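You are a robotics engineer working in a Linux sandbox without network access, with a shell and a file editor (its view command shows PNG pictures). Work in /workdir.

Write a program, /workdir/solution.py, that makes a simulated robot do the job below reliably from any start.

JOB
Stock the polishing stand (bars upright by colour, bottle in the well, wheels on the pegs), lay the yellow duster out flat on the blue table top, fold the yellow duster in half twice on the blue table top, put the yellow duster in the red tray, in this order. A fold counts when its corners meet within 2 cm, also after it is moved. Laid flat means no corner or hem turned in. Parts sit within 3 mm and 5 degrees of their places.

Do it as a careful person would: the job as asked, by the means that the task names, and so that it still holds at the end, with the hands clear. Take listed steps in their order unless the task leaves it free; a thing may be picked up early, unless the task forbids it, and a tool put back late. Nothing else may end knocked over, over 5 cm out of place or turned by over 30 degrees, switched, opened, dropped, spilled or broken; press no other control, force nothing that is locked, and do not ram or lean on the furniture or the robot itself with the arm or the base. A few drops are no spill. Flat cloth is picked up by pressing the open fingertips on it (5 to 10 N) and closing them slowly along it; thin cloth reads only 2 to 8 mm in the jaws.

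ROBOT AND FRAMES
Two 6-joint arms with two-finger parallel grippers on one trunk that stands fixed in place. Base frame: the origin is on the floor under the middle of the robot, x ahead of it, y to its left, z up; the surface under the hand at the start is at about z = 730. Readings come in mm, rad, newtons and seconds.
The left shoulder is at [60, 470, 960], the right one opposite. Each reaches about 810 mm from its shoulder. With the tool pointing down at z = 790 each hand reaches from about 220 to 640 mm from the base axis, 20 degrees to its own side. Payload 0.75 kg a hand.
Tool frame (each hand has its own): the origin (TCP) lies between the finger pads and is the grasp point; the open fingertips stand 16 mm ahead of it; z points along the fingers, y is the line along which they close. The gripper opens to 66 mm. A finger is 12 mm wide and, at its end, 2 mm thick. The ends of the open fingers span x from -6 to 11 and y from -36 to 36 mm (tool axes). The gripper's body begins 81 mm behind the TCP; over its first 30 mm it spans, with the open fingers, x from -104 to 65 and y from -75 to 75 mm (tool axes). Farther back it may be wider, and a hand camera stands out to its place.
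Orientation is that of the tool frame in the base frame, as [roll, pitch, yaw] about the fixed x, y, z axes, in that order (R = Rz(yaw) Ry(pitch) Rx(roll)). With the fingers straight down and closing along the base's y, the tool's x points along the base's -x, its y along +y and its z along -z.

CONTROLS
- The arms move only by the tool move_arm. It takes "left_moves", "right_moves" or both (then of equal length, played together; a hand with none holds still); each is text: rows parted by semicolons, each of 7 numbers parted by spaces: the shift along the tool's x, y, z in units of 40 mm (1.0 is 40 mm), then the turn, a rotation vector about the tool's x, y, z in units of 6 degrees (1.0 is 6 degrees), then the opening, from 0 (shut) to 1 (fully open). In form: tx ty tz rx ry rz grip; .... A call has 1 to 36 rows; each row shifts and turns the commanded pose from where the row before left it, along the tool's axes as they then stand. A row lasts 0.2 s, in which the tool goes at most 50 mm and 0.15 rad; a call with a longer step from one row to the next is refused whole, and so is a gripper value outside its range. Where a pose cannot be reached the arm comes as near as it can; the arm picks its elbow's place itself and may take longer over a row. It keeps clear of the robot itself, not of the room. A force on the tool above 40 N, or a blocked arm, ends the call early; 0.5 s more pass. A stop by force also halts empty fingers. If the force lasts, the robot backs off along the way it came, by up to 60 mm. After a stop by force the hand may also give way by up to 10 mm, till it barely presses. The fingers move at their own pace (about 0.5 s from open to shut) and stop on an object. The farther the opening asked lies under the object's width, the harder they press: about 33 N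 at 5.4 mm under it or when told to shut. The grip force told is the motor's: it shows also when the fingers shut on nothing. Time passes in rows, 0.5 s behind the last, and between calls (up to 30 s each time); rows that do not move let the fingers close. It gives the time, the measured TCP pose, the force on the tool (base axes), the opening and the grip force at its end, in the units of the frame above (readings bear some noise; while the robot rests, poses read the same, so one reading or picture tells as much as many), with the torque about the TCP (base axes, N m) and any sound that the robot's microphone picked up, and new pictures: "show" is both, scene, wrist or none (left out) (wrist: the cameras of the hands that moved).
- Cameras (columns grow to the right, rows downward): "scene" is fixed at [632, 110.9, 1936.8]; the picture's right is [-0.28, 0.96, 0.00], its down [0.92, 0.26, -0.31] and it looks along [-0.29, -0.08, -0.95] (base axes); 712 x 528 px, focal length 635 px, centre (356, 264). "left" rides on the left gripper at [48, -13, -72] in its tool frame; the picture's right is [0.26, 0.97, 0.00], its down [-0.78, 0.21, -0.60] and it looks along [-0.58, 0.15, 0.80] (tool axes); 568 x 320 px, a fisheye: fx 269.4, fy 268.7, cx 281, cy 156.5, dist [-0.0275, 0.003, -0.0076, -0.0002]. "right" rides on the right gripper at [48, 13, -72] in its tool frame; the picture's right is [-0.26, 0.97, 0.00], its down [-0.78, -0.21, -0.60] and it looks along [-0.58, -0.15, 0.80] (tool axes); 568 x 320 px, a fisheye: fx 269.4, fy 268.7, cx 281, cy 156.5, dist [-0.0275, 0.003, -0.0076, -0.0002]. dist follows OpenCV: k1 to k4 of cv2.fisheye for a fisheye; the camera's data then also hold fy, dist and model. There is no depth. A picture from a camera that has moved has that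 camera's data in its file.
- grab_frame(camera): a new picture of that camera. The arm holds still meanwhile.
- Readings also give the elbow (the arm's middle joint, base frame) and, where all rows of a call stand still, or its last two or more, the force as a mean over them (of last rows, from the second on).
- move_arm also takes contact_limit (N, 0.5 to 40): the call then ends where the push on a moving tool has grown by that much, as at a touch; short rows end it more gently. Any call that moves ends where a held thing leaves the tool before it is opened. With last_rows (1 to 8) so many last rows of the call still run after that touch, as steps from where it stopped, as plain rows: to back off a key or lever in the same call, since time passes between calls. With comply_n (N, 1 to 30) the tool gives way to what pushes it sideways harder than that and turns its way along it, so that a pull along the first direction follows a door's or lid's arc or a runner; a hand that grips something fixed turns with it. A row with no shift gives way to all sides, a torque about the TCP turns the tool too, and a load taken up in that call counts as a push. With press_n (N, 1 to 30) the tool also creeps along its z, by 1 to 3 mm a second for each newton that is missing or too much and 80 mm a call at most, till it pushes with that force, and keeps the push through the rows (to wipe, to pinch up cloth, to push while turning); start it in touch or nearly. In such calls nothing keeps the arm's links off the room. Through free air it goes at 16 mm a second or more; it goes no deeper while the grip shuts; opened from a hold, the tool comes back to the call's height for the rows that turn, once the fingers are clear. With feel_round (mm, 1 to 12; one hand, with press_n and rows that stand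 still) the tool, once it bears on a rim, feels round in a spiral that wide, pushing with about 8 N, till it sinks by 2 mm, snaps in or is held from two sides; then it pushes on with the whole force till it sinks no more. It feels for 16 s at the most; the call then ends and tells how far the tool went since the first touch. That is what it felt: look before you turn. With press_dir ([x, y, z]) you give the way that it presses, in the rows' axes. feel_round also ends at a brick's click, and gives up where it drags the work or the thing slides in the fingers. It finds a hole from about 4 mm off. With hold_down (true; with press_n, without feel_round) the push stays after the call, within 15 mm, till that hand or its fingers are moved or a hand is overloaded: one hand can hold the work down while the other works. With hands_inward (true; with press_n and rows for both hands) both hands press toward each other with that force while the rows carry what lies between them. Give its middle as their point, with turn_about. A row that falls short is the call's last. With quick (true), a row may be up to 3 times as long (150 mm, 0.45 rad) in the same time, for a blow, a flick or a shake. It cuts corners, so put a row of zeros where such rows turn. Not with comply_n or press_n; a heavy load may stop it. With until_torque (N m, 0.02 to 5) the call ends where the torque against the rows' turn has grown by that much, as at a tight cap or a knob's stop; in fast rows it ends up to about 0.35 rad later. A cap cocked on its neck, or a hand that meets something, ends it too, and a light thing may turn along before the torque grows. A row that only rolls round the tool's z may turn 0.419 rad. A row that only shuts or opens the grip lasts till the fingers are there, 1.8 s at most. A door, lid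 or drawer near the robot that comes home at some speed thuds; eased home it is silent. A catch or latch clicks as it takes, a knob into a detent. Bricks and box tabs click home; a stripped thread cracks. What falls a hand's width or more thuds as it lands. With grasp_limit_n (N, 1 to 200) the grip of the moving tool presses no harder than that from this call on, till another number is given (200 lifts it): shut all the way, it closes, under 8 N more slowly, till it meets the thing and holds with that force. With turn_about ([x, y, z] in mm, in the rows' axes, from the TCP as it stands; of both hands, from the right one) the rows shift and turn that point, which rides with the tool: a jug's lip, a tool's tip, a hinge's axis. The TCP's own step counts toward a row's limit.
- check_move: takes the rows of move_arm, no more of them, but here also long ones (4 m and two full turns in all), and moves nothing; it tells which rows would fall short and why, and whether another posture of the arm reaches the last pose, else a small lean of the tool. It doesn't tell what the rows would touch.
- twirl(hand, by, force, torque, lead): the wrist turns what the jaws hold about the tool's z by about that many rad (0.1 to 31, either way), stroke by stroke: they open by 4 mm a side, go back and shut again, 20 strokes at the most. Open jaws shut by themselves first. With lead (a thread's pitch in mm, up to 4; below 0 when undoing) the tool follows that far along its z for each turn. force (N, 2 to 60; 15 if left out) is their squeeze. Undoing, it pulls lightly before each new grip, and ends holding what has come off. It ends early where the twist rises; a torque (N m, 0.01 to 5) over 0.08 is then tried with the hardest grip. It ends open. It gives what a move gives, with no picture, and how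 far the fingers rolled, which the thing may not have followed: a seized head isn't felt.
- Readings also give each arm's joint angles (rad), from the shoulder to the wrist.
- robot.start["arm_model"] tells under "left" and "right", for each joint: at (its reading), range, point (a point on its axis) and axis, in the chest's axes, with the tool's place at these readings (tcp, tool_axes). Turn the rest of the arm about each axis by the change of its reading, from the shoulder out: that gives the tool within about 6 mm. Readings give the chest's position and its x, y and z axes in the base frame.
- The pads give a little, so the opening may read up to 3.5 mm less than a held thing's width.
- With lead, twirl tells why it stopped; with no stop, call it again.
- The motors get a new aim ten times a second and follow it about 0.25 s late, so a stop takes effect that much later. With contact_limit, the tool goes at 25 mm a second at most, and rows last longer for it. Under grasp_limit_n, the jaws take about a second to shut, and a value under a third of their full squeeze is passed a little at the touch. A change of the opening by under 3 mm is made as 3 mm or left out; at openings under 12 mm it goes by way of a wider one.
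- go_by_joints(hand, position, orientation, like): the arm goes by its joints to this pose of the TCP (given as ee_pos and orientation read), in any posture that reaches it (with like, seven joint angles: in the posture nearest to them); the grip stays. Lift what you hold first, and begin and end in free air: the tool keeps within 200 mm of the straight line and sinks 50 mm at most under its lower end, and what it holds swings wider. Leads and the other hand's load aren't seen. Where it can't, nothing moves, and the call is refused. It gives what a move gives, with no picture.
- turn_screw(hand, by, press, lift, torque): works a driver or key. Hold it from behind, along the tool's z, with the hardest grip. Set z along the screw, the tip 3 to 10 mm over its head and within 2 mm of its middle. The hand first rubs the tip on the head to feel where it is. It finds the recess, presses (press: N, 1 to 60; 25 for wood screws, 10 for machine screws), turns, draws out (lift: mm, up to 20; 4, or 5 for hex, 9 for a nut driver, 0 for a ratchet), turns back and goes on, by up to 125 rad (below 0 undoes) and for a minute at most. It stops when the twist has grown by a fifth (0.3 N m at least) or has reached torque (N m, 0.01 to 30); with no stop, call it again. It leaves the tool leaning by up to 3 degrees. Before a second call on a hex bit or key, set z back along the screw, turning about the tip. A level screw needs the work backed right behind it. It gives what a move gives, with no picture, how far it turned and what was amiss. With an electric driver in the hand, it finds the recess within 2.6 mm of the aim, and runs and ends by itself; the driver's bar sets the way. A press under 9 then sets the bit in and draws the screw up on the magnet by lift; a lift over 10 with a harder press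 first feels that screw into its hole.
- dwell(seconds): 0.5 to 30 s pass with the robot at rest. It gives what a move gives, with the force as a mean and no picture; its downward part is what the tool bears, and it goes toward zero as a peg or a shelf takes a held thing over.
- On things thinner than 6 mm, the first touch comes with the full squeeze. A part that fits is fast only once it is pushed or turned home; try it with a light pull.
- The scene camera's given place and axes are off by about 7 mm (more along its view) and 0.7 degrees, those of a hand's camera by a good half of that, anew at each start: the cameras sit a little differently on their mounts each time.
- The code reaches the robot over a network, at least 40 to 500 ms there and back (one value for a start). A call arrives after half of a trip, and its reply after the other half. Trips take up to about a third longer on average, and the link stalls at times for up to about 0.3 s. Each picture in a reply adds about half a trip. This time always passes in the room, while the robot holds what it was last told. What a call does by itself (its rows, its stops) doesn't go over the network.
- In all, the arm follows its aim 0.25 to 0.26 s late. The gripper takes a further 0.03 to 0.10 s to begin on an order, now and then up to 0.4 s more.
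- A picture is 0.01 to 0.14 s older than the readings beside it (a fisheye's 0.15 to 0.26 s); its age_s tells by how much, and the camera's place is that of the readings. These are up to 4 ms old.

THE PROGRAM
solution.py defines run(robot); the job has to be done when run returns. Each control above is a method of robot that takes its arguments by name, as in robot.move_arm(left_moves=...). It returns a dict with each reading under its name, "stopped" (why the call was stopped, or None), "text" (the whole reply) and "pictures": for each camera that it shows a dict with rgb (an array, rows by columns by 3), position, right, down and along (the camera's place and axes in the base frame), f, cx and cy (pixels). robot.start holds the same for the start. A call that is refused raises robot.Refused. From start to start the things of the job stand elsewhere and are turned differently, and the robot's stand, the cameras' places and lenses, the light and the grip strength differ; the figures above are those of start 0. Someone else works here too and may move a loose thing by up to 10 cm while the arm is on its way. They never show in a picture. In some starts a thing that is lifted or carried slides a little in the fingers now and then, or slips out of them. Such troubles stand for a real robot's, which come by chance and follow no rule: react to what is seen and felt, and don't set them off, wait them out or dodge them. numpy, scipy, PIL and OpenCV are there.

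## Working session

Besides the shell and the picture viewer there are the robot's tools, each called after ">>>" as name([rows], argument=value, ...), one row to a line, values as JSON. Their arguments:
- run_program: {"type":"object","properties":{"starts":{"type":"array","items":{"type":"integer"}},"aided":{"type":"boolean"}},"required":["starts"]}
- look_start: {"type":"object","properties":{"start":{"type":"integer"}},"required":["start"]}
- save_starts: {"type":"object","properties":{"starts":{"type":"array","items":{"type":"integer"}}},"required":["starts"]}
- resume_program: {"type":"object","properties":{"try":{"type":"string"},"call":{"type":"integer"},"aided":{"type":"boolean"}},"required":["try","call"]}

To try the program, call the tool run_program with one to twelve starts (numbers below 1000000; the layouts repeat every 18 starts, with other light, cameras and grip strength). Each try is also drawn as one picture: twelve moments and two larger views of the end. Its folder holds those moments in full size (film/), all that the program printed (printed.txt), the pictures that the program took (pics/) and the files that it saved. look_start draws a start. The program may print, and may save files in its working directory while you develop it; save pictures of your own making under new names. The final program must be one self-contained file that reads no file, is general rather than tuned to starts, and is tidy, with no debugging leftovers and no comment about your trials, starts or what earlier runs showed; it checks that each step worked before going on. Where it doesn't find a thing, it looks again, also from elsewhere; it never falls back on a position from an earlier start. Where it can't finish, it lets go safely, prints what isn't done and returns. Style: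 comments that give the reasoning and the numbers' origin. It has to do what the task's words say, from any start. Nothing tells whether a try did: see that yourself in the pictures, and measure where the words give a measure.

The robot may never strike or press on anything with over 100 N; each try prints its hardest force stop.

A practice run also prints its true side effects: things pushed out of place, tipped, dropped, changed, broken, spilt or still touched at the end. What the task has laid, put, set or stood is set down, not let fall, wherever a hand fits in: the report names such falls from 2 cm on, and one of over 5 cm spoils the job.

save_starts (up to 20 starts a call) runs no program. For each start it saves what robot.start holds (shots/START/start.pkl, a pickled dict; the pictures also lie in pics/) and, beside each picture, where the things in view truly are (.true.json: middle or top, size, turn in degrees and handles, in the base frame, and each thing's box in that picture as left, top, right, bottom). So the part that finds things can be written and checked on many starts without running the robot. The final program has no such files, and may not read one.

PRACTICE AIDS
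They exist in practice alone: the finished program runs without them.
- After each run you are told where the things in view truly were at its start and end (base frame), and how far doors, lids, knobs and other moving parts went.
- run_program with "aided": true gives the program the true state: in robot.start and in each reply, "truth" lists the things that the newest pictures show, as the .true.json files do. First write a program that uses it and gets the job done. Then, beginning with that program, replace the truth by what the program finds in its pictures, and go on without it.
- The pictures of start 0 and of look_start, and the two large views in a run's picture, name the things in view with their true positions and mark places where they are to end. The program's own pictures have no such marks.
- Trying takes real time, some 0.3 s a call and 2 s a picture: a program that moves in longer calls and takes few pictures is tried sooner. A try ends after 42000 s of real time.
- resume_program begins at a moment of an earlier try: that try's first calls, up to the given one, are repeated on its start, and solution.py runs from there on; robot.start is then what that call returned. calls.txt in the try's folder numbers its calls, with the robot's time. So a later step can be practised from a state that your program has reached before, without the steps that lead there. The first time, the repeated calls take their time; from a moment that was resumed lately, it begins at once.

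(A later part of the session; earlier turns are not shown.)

```bash
cd /workdir && cat > dev/fq.sh <<'E'
#!/bin/sh
# compact fold log of a run
cd /workdir; for d in runs/$1_start*; do echo "## ${d#*start}"; grep -E '\] (= |LOST (fold|into)|Trace|overhang|grip |laid|SURVEY)' $d/out.txt | sed -E 's/ [0-9]+s [0-9]+w\]//; s/^\[//; s/, /,/g; s/fold_first/F1/; s/fold_second/F2/; s/into_tray/TR/; s/ fill 0?/ /; s/short /s/; s/\. +/ /g;s/\.\]/]/; s/^[0-9]+ (overhang|grip|laid)/\1/; s/overhang/oh/; s/([0-9]\.[0-9])[0-9]( |$)/\1\2/g; s/ +/ /g' | awk '/SURVEY/{next} /^(oh|grip)/{printf "%s ", $0; next}{print}'; done
E
dev/fq.sh 163; python3 dev/seq.py 163
```

```text
## 108
290 = F1 [[75,141,29],[75,-142,8],[74,-143,2],[74,139,25]] top 40 GAP [(6,1),(5,2)] [149 293] s4 .999 1 True
oh 24.8 skew 2.6 grip 2.3 depth 18.1 last 0 laid 2.3 [ 1.6 7.8 -5.8]
299 = F2 [[68,-74,16],[79,-64,8],[77,-65,1],[70,-69,18]] top 21 GAP [20 15] [149 147] s9 .998 0 True
317 = TR [[65,-75,22],[76,-68,12],[75,-67,5],[75,-56,13]] top 28 GAP [23 21] [147 149] s7 .998 -1 True
## 109
249 = F1 [[64,139,33],[61,-143,7],[68,-150,12],[69,134,36]] top 43 GAP [(10,9),(7,6)] [147 291] s5 .998 1 True
oh 24.8 skew -0.7 grip 2.3 depth 18.3 last -6 laid 2.3 [ 2.9 8 -9.3]
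258 = F2 [[66,-74,12],[64,-70,1],[70,-76,3],[70,-78,9]] top 32 GAP [13 10] [147 147] s6 .999 0 True
275 = TR [[71,-65,12],[66,-72,5],[72,-79,8],[71,-79,15]] top 22 GAP [15 14] [148 148] s6 .999 3 True
414 = F1 [[64,-150,4],[65,133,27],[72,140,31],[57,-133,17]] top 41 GAP [(11,10),(23,18)] [147 290] s3 .999 0 True
oh 26.2 skew 2.0 grip 2.3 depth 20.7 last -4 laid 2.3 [ 3.6 8.1 -7.6]
423 = F2 [[66,-72,1],[73,-61,20],[68,-78,22],[60,-58,11]] top 25 GAP [24 22] [148 151] s9 .983 -5 True
440 = TR [[72,-81,5],[72,-57,22],[68,-73,17],[60,-57,12]] top 31 GAP [29 27] [144 151] s5 .998 1 True
613 = F1 [[51,-152,1],[61,130,21],[72,138,28],[67,-130,11]] top 42 GAP [(15,14),(28,27)] [149 291] s11 .985 2 True
oh 25.7 skew 6.9 grip 2.3 depth 18.7 last -4 laid 2.6 [ 3.3 6.7 -8.1]
622 = F2 [[55,-77,1],[54,-65,13],[63,-81,9],[71,-62,11]] top 33 GAP [25 23] [147 149] s10 .989 -1 True
641 = TR [[56,-84,7],[55,-60,15],[62,-78,16],[70,-66,17]] top 35 GAP [25 24] [146 153] s12 .986 1 True
## 110
411 = F1 [[68,-148,6],[56,129,18],[73,137,32],[64,-142,17]] top 43 GAP [(23,18),(13,8)] [148 302] s5 .993 2 True
oh 23.2 skew 3.4 grip 2.3 depth 16.0 last 16 laid 2.3 [-1.1 7.5 -8 ]
420 = F2 [[69,-71,4],[55,-52,24],[65,-76,14],[68,-63,14]] top 28 GAP [31 26] [147 148] s7 .995 2 True
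437 = TR [[68,-71,8],[51,-48,26],[66,-70,16],[68,-61,16]] top 32 GAP [34 29] [146 148] s9 .994 -3 True
545 = F1 [[68,-155,10],[65,-135,1],[14,143,17],[77,108,31]] top 45 GAP [(22,20),(74,72)] [155 307] s26 .959 1 False
686 = F1 [[65,-144,9],[54,121,39],[61,86,12],[60,-126,18]] top 49 GAP [(45,36),(21,19)] [148 289] s19 .964 0 False
## 111
## 112
263 = F1 [[53,-146,1],[41,124,41],[67,133,42],[69,-145,6]] top 48 GAP [(28,28),(17,16)] [149 295] s8 .990 0 True
oh 17.5 skew -6.2 grip 2.4 depth 11.0 last 10 laid 2.4 [ 0.4 7.8 -7.4]
272 = F2 [[52,-68,1],[63,-61,7],[67,-74,1],[68,-66,1]] top 23 GAP [16 16] [149 146] s6 .999 -1 True
289 = TR [[52,-71,5],[75,-55,11],[71,-70,6],[67,-67,5]] top 34 GAP [28 28] [149 145] s9 .998 1 True
372 = F1 [[75,138,31],[41,127,22],[65,-148,3],[69,-145,5]] top 34 GAP [(36,35),(5,5)] [147 296] s5 1.000 3 True
oh 26.9 skew 2.4 grip 9.5 depth 18.6 last 14 laid 9.0 [ 1.8 7.7 -7.3]
381 = F2 [[69,-82,1],[54,-55,25],[65,-57,2],[69,-54,2]] top 31 GAP [40 31] [148 165] s15 .973 1 False
503 = F1 [[59,137,34],[52,132,33],[68,-146,7],[58,-139,1]] top 44 GAP [(9,9),(14,12)] [145 291] s6 .995 -1 True
oh 20.8 skew -10.9 grip 1.7 depth 13.6 last 12 laid 1.7 [ 1 9.6 -8 ]
512 = F2 [[65,-44,9],[1,57,3],[68,-78,8],[59,-71,1]] top 31 GAP [34 34] [147 156] s5 .997 0 True
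529 = TR [[84,-14,6],[-3,57,7],[71,-78,11],[61,-73,5]] top 34 GAP [111 111] [148 158] s15 1.019 -11 False
695 = F1 [[71,141,27],[70,-141,5],[68,-146,3],[22,131,22]] top 38 GAP [(6,5),(50,50)] [147 296] s7 1.001 0 True
oh 25.1 skew 2.8 grip 2.4 depth 18.3 last 14 laid 2.4 [ 3.1 7.3 -3.1]
704 = F2 [[63,-75,1],[67,-59,2],[64,-62,1],[24,-61,25]] top 25 GAP [49 43] [146 150] s9 .992 2 True
723 = TR [[66,-75,6],[68,-66,6],[68,-66,5],[27,-54,29]] top 29 GAP [50 44] [146 150] s9 .993 1 True
## 113
285 = F1 [[71,-151,7],[60,-145,5],[59,138,36],[74,129,38]] top 43 GAP [(13,13),(18,17)] [144 295] s6 .998 1 True
oh 24.4 skew 0.0 grip 2.4 depth 16.9 last -6 laid 2.4 [ 2.9 5.8 -7.9]
294 = F2 [[71,-79,2],[61,-72,1],[57,-77,7],[68,-77,4]] top 24 GAP [15 14] [145 149] s6 .998 1 True
311 = TR [[74,-78,6],[66,-72,6],[64,-71,11],[71,-78,8]] top 23 GAP [13 12] [147 149] s10 .997 1 True
537 = F1 [[71,-147,5],[65,107,45],[61,130,33],[55,-145,1]] top 45 GAP [(26,23),(17,16)] [146 289] s5 .991 1 True
oh 22.1 skew -8.1 grip 2.4 depth 13.7 last -10 laid 2.4 [ 1 6.8 -9.2]
546 = F2 [[69,-72,2],[66,-81,1],[58,-76,24],[53,-70,1]] top 36 GAP [25 17] [150 136] s7 1.006 1 True
563 = TR [[71,-75,5],[75,-75,6],[70,-58,18],[57,-71,5]] top 33 GAP [23 19] [151 151] s16 .976 -3 True
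663 = F1 [[67,-143,23],[64,109,45],[60,118,43],[60,-148,6]] top 45 GAP [(10,10),(19,9)] [144 288] s14 .986 1 True
oh 22.8 skew -17.5 grip 1.8 depth 15.2 last -8 laid 1.8 [ -0.8 7 -12 ]
672 = F2 [[63,-75,22],[0,38,18],[74,-46,2],[56,-80,4]] top 23 GAP [114 112] [149 149] s9 .998 3 True
689 = TR [[68,-77,27],[2,36,16],[84,-23,5],[63,-83,11]] top 28 GAP [102 101] [146 160] s8 1.002 -5 False
## 115
296 = F1 [[76,143,26],[62,-141,23],[70,-139,3],[66,139,17]] top 40 GAP [(22,8),(14,11)] [148 293] s7 .994 1 True
oh 26.8 skew 6.1 grip 11.3 depth 18.7 last 8 laid 3.1 [ 1.2 5.5 -4.9]
305 = F2 [[68,-81,4],[75,-56,8],[72,-52,1],[56,-71,9]] top 23 GAP [29 29] [149 152] s7 .998 1 True
322 = TR [[70,-78,11],[77,-63,12],[74,-60,5],[64,-59,17]] top 29 GAP [21 20] [149 153] s9 .988 -4 True
525 = F1 [[71,-143,9],[71,-135,20],[76,136,44],[66,136,28]] top 44 GAP [(14,8),(19,10)] [148 292] s4 .998 1 True
oh 25.2 skew 3.0 grip 2.3 depth 18.9 last 6 laid 2.3 [ 1.2 7.3 -8 ]
534 = F2 [[71,-70,7],[74,-63,14],[67,-76,16],[64,-61,20]] top 24 GAP [17 15] [146 147] s6 1.001 1 True
551 = TR [[75,-73,10],[74,-55,17],[70,-66,15],[62,-55,22]] top 33 GAP [25 22] [147 149] s10 .993 -2 True
668 = F1 [[71,-144,1],[64,135,33],[70,142,30],[48,-147,1]] top 44 GAP [(10,9),(23,23)] [147 292] s5 .994 1 True
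oh 26.0 skew -1.4 grip 2.5 depth 19.3 last 8 laid 2.4 [ 0.8 8.1 -8.3]
677 = F2 [[72,-69,1],[48,-65,5],[63,-63,13],[52,-71,1]] top 31 GAP [25 24] [148 140] s10 .994 1 True
694 = TR [[74,-73,5],[67,-53,16],[73,-53,21],[56,-77,5]] top 32 GAP [33 29] [147 151] s5 .998 -2 True
## 116
346 = F1 [[69,-146,6],[70,132,26],[75,141,25],[73,-142,9]] top 36 GAP [(10,10),(6,6)] [145 294] s5 1.001 3 True
oh 28.7 skew -0.9 grip 2.3 depth 23.0 last 28 laid 2.5 [-0 10.5 -5 ]
355 = F2 [[72,-75,3],[72,-58,8],[72,-74,8],[76,-71,5]] top 18 GAP [18 17] [147 147] s5 .998 3 True
372 = TR [[76,-77,7],[76,-46,11],[75,-65,11],[77,-75,10]] top 27 GAP [31 31] [148 158] s7 .995 -1 False
## 118
275 = F1 [[77,134,32],[50,152,15],[75,-129,12],[47,-139,2]] top 40 GAP [(36,32),(32,30)] [146 290] s20 .990 1 False
602 = F1 [[67,-139,8],[55,136,11],[70,143,41],[63,-137,23]] top 42 GAP [(34,17),(16,4)] [144 286] s9 .997 0 True
oh 23.6 skew 4.6 grip 2.4 depth 17.3 last 6 laid 2.6 [ 1.7 7.1 -8.3]
611 = F2 [[69,-71,4],[38,-43,30],[62,-76,11],[72,-70,15]] top 30 GAP [49 43] [148 147] s7 .998 0 True
628 = TR [[70,-71,10],[38,-29,34],[62,-61,13],[73,-57,15]] top 34 GAP [58 53] [145 145] s9 .997 -4 True
## 120
303 = F1 [[74,136,32],[69,98,28],[80,-144,3],[69,-134,1]] top 44 GAP [(38,38),(15,15)] [148 286] s4 .997 2 True
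oh 12.5 skew -24.5 grip 2.3 depth 7.7 last -12 laid 2.4 [ 1.3 8 -8.5]
312 = F2 [[87,-64,21],[90,-70,1],[60,-79,1],[53,-67,1]] top 22 GAP [40 37] [160 149] s31 .979 10 False
449 = F1 [[70,142,28],[78,121,32],[80,-146,7],[73,-136,1]] top 42 GAP [(23,23),(13,12)] [147 290] s7 .989 2 True
oh 17.4 skew -6.8 grip 2.5 depth 11.5 last -10 laid 2.8 [ 3.3 8.1 -6.7]
458 = F2 [[74,-71,21],[80,-58,13],[75,-72,7],[69,-64,1]] top 25 GAP [22 16] [151 148] s10 .990 4 True
475 = TR [[83,-65,22],[84,-60,9],[78,-76,11],[71,-70,5]] top 26 GAP [21 17] [151 151] s12 .993 0 True
656 = F1 [[76,144,38],[78,-134,10],[72,-144,2],[68,130,29]] top 46 GAP [(14,12),(18,16)] [146 287] s8 .996 -1 True
oh 17.7 skew 0.5 grip 2.4 depth 10.9 last -8 laid 2.4 [ 4.6 6.8 -7.8]
665 = F2 [[76,-78,10],[81,-57,8],[73,-66,1],[67,-55,20]] top 31 GAP [27 25] [145 149] s11 .996 -1 True
682 = TR [[77,-78,18],[82,-67,13],[74,-75,5],[65,-49,25]] top 29 GAP [34 31] [148 148] s7 .995 1 True
## 121
230 = F1 [[75,-147,3],[74,138,25],[67,140,18],[67,-142,1]] top 41 GAP [(10,7),(10,9)] [148 296] s5 .990 2 True
oh 24.2 skew 0.2 grip 2.4 depth 17.6 last 16 laid 2.4 [ 1.2 8.5 -7.2]
239 = F2 [[74,-73,3],[72,-70,15],[69,-66,15],[66,-68,1]] top 32 GAP [15 9] [147 149] s7 .997 2 True
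258 = TR [[74,-77,8],[72,-55,17],[71,-49,15],[67,-73,6]] top 26 GAP [29 28] [146 159] s9 .999 3 False
## 123
267 = F1 [[77,142,26],[69,-143,9],[61,-141,1],[65,136,26]] top 43 GAP [(11,8),(13,13)] [149 285] s4 .999 5 True
oh 26.5 skew 4.0 grip 2.3 depth 20.5 last -6 laid 2.3 [ 2.7 8.5 -7.1]
276 = F2 [[68,-78,8],[70,-64,4],[62,-62,1],[66,-61,8]] top 28 GAP [19 17] [149 150] s13 .992 2 True
293 = TR [[71,-75,13],[74,-71,8],[67,-68,5],[71,-56,11]] top 30 GAP [19 19] [148 146] s5 .995 -2 True
452 = F1 [[67,142,34],[58,-140,1],[67,-144,1],[71,139,33]] top 42 GAP [(10,10),(6,6)] [148 286] s14 .997 3 True
oh 22.4 skew 2.8 grip 2.3 depth 15.9 last -8 laid 2.3 [ 2.3 6.8 -6.6]
461 = F2 [[61,-71,10],[60,-67,1],[70,-71,1],[68,-74,7]] top 39 GAP [13 10] [149 146] s7 .993 2 True
478 = TR [[67,-61,11],[62,-74,5],[71,-76,5],[69,-76,11]] top 26 GAP [16 15] [148 148] s4 .998 5 True
691 = F1 [[56,144,12],[51,-129,1],[64,-143,10],[65,135,33]] top 41 GAP [(21,19),(25,13)] [148 286] s13 .994 3 True
oh 26.3 skew 10.5 grip 2.5 depth 20.0 last -6 laid 2.5 [ 1.2 6.5 -5.9]
700 = F2 [[40,-58,38],[62,-57,1],[70,-65,6],[50,-75,14]] top 38 GAP [44 31] [146 142] s22 .996 1 False
108 29T62W83L93F101 FLAT26T!26R24W!25W22T16T25T31T29T32T27T29T33T33T44T30T27T26T31T37T35F25I25
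109 28T47W76L100 FLAT26T30T43T33T25T40T35T50T60W96I97 FLAT26T25T25T37W50W60F96I95L96I95L98I98 FLAT
110 30T!31T49R52W77W!75W99I100F!100I100F77I77L100I101O56L100 FLAT26T24R24W16W30T52W97 FLAT54T40R41W54L46T44W61T33T50W98I98 FLAT49
111 29T60T64W79F68I68R68L!68R68L94I94L96I98O!55R53I53W59T!59T43T52T59W67T48T39T41T40T76F69I69L99I100L94I95O53I54L98I98L98I98O64
112 29T49W90I90L100 FLAT26T38T52W94L!97 FLAT28T14T35W56T31T44W58W96 FLAT28T42W59L92L99I98L96I96O56I55L100 FLAT
113 29T44T39T40W46W99I100 FLAT26T36T57T59R56T60T42T54W66W63W67W67T42T58T72L99I100 FLAT26T29T!29T36W46W98I98 FLAT28T44F28
115 30T40W45W82L99I100 FLAT27T23T22T31W26T38T34T34T40W81F71I70W82L99I99 FLAT26T22T22T55T54T35T68W99I99 FLAT
116 30T50W77L94I94F!93I93L96I99 FLAT28T23T33T40T48W!49W65T54W67T40T48T34W53T47T55T46T37T33T37T44W47T46W49T49W51
118 26T57W85L!86L96 FLAT49T46T45T48W!32T49W44T40T40T31T28T44R47W57T49W84F85L97I97L98I98O58I58W99I99 FLAT
120 27T33T39T32T47W89L!87L99I99 FLAT28T47T33T36T44W76L92I92L97I98 FLAT27T24T25T22T22T41T34T47T52R52W59F73I72L97 FLAT
121 31T59L100 FLAT28T23T!24T24T36T36T32T26T44T44T33T!34T32T28R29T43T38T40T34T36T37T37T53W64T36W52L53L52T60T52T52T46T38T44T69
123 30T73L78L82L100 FLAT25T30T34W47T42W70W!71L91I93F100I100 FLAT26T26T38T40W!40W!40T34T36T40T48W50T47W85I85L98 FLAT25
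```

```bash
cd /workdir && python3 dev/tv.py 4 0.9 105,175 163_start110:411 163_start112:263,372,503,695 163_start113:537,663 163_start118:602 163_start120:303,449 163_start123:691 163_start115:296
```

```text
(no output)
```

View /workdir/v/a.png

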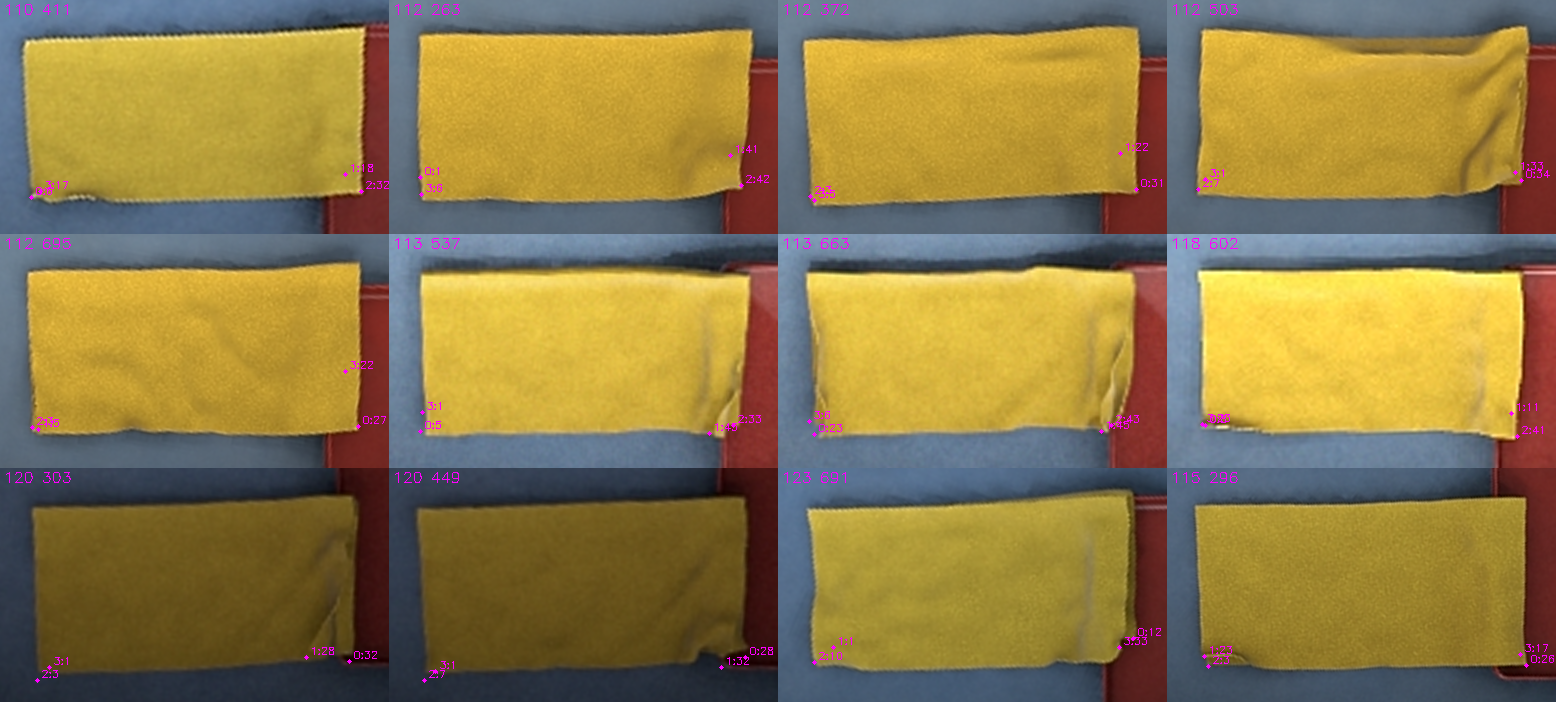

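```bash
cd /workdir/dev && cat > t96.py <<'E'
from hm import *
import glob,re,os
rows=[]
for d in sorted(glob.glob('/workdir/runs/%s_start*'%sys.argv[1])):
    for tag,ns in re.findall(r'SURVEY (\w+) \[(.*)\]',open(d+'/out.txt').read()):
        ns=[int(n) for n in ns.split(',')]; V=[load('%s/v%03d.pkl'%(d,n)) for n in ns]
        n0=max(int(f[-7:-4]) for f in glob.glob(d+'/v*.pkl') if int(f[-7:-4])<ns[0]); S=load('%s/v%03d.pkl'%(d,n0))
        C=np.array([t for t in S.truth if t['name']=='yellow duster'][0]['own_corners']); m=cloth_in(S,8).frame()[0]
        XY,H,Q=relief(V,m,res=0.8)
        rows.append(dict(name='%s:%d%s'%(d[-3:],n0,tag[0]),d=d,ns=ns,n0=n0,C=C,XY=XY[::2,::2].astype(np.float32),H=H[::2,::2],Q=Q[::2,::2].astype(np.float32),gap=norm(C[:,None]-C).max()))
pickle.dump(rows,open('/workdir/dev/surv%s.pkl'%sys.argv[1],'wb'))
E
time python3 t96.py 163; cat > t97.py <<'E'
from off import *
rows=[r for r in pickle.load(open('/workdir/dev/surv%s.pkl'%sys.argv[1],'rb')) if r['name'][-1]==sys.argv[2]]; ims=[]
for r in sorted(rows,key=lambda r:r['gap']):
    im=(cv2.applyColorMap(np.clip((r['H']-4*(sys.argv[2]=='i'))*8,0,255).astype(np.uint8),cv2.COLORMAP_TURBO)[...,::-1]*(r['Q']>0.3)[...,None]).astype(np.uint8)
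    im=cv2.resize(im,None,fx=2,fy=2,interpolation=0)
    for c in r['C']:
        p=((c[:2]-r['XY'][0,0])/0.8)[::-1].astype(int); cv2.circle(im,tuple(p.tolist()),3,(255,255,255) if c[2]>742+4*(sys.argv[2]=='i') else (255,0,255),-1)
    cv2.putText(im,'%s %d'%(r['name'],r['gap']),(2,14),0,0.5,(255,255,255)); ims.append(im)
show(ims,6,1)
E
python3 t97.py 163 f
```

```text
real	0m49.807s
user	0m48.905s
sys	0m0.560s
```

View /workdir/v/a.png

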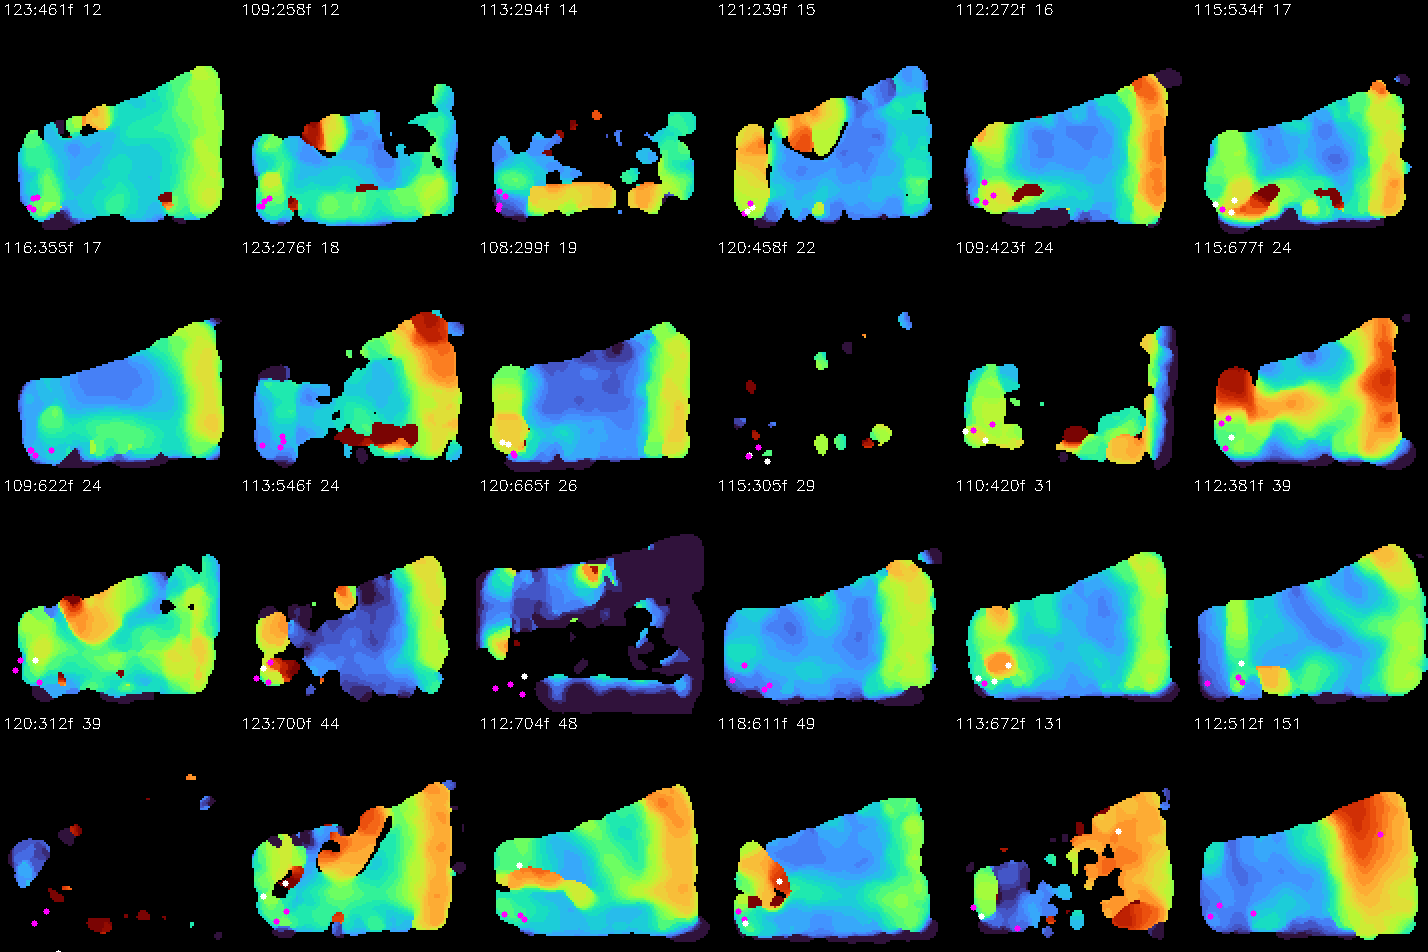

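```bash
cd /workdir/dev && cat > t98.py <<'E'
from off import *
rows=[r for r in pickle.load(open('/workdir/dev/surv%s.pkl'%sys.argv[1],'rb')) if r['name'][-1]==sys.argv[2]]; ims=[]
for r in sorted(rows,key=lambda r:r['gap']):
    v=load('%s/v%03d.pkl'%(r['d'],r['ns'][-1])); m=r['XY'].mean((0,1))+(52,-52); g=np.arange(-48,48,0.4)
    XY=np.dstack(np.meshgrid(m[0]+g,m[1]+g,indexing='ij')); P=np.dstack([XY,np.full(XY.shape[:2],740)])
    im=cv2.remap(v.rgb.astype(np.float32),v.project(P).astype(np.float32),None,cv2.INTER_CUBIC); im=(im*215/np.percentile(im[...,0],90)).clip(0,255).astype(np.uint8)
    for c in r['C']:
        q=v.lift(v.project(c[None]),10)[0]; p=((q[:2]-XY[0,0])/0.4)[::-1].astype(int); cv2.circle(im,tuple(p.tolist()),2,(255,255,255) if c[2]>742+4*(sys.argv[2]=='i') else (255,0,255),-1)
    cv2.putText(im,'%s %d'%(r['name'],r['gap']),(80,14),0,0.5,(0,0,0)); ims.append(im)
show(ims,6,1)
E
python3 t98.py 163 f
```

```text
(no output)
```

View /workdir/v/a.png

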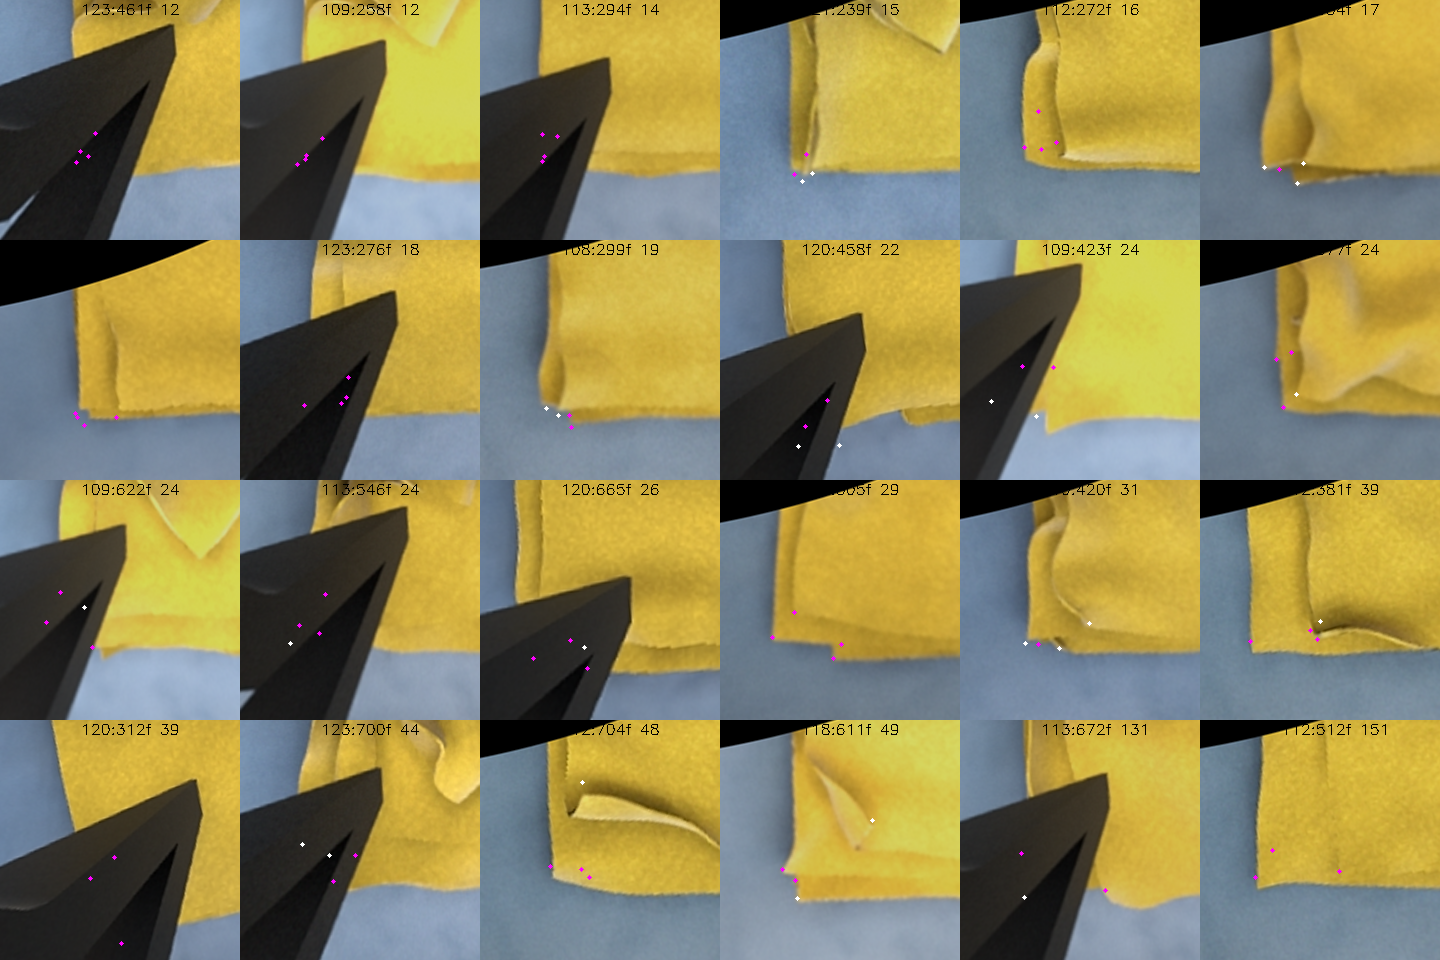

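```bash
cd /workdir && python3 dev/tv.py 8 1.05 95,95 163_start108:299 163_start109:258,423,622 163_start110:420 163_start112:272,381,512,704 163_start113:294,546,672 163_start115:305,534,677 163_start116:355 163_start118:611 163_start120:312,458,665 163_start121:239 163_start123:276,461,700; grep -h -A1 "\] down CLOTH" runs/163_start1{08,09,21,23}/out.txt | grep down | cut -c1-150; ls dev | tr '\n' ' '
```

```text
[295 682s 1144w] down CLOTH [[464, 11, 29], [476, 9, 7], [474, 9, 2], [464, 15, 29]] top 31.00 open 0.26
[254 618s 1008w] down CLOTH [[439, -32, 32], [442, -35, 1], [449, -41, 7], [445, -39, 19]] top 33.00 open 0.26
[419 1150s 2036w] down CLOTH [[428, -46, 1], [428, -29, 29], [434, -34, 33], [423, -30, 14]] top 34.00 open 0.25
[618 1792s 3602w] down CLOTH [[433, -34, 1], [433, -17, 24], [442, -28, 29], [448, -16, 13]] top 34.00 open 0.27
[235 482s 824w] down CLOTH [[452, 58, 3], [446, 61, 16], [447, 68, 18], [444, 63, 1]] top 33.00 open 0.26
[272 625s 1079w] down CLOTH [[438, -39, 32], [439, -44, 6], [430, -43, 1], [421, -19, 35]] top 43.00 open 0.25
[457 1167s 2087w] down CLOTH [[434, -36, 27], [439, -43, 1], [449, -46, 2], [443, -40, 26]] top 34.00 open 0.26
[696 1881s 3814w] down CLOTH [[412, 6, 22], [436, -27, 1], [444, -35, 6], [421, -36, 23]] top 35.00 open 0.23
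```

View /workdir/v/a.png

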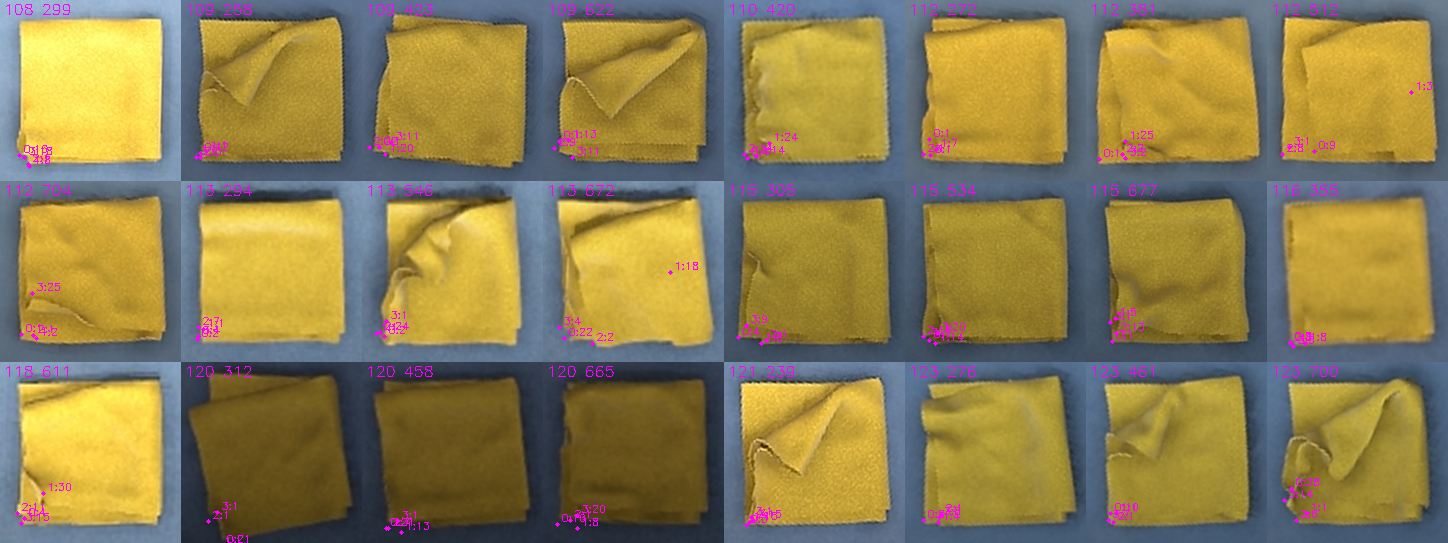

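```bash
cd /workdir; ls -la sim | head -40
```

```text
total 916
drwxr-xr-x  3 agent agent   4096 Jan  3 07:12 .
drwxr-xr-x 23 agent agent   4096 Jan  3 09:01 ..
-rw-r--r--  1 agent agent    602 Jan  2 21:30 MUJOCO_LOG.TXT
-rw-r--r--  1 agent agent    184 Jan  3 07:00 a.txt
-rw-r--r--  1 agent agent    822 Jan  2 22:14 an.py
-rw-r--r--  1 agent agent   1250 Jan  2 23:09 b.txt
-rw-r--r--  1 agent agent   9742 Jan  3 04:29 cl.py
-rw-r--r--  1 agent agent   7876 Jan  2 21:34 cl_mj.py
-rw-r--r--  1 agent agent    241 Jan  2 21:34 e0.py
-rw-r--r--  1 agent agent    344 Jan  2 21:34 e1.py
-rw-r--r--  1 agent agent    408 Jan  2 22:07 e2.py
-rw-r--r--  1 agent agent    530 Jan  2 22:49 e3.py
-rw-r--r--  1 agent agent    516 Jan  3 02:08 e4.py
-rw-r--r--  1 agent agent    477 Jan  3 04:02 e5.py
-rw-r--r--  1 agent agent      0 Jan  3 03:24 err1.txt
-rw-r--r--  1 agent agent      0 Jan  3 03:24 err2.txt
-rw-r--r--  1 agent agent  67293 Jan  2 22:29 j1.log
-rw-r--r--  1 agent agent    218 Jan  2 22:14 j1.py
-rw-r--r--  1 agent agent 148702 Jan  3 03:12 j10.log
-rw-r--r--  1 agent agent   1815 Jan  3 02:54 j10.py
-rw-r--r--  1 agent agent 322309 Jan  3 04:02 j11.log
-rw-r--r--  1 agent agent   2192 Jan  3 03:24 j11.py
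-rw-r--r--  1 agent agent   1417 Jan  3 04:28 j12.py
-rw-r--r--  1 agent agent   1401 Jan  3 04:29 j13.py
-rw-r--r--  1 agent agent  17327 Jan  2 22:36 j2.log
-rw-r--r--  1 agent agent    231 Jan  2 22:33 j2.py
-rw-r--r--  1 agent agent  28986 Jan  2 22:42 j3.log
-rw-r--r--  1 agent agent    489 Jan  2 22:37 j3.py
-rw-r--r--  1 agent agent  19667 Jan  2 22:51 j4.log
-rw-r--r--  1 agent agent    554 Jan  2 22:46 j4.py
-rw-r--r--  1 agent agent  18744 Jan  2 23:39 j5.log
-rw-r--r--  1 agent agent   1416 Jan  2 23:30 j5.py
-rw-r--r--  1 agent agent  17345 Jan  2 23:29 j5a.log
-rw-r--r--  1 agent agent  19555 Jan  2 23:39 j6.log
-rw-r--r--  1 agent agent   1855 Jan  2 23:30 j6.py
-rw-r--r--  1 agent agent  16815 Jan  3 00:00 j7.log
-rw-r--r--  1 agent agent    322 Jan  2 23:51 j7.py
-rw-r--r--  1 agent agent  40810 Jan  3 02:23 j8.log
-rw-r--r--  1 agent agent    187 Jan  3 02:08 j8.py
```

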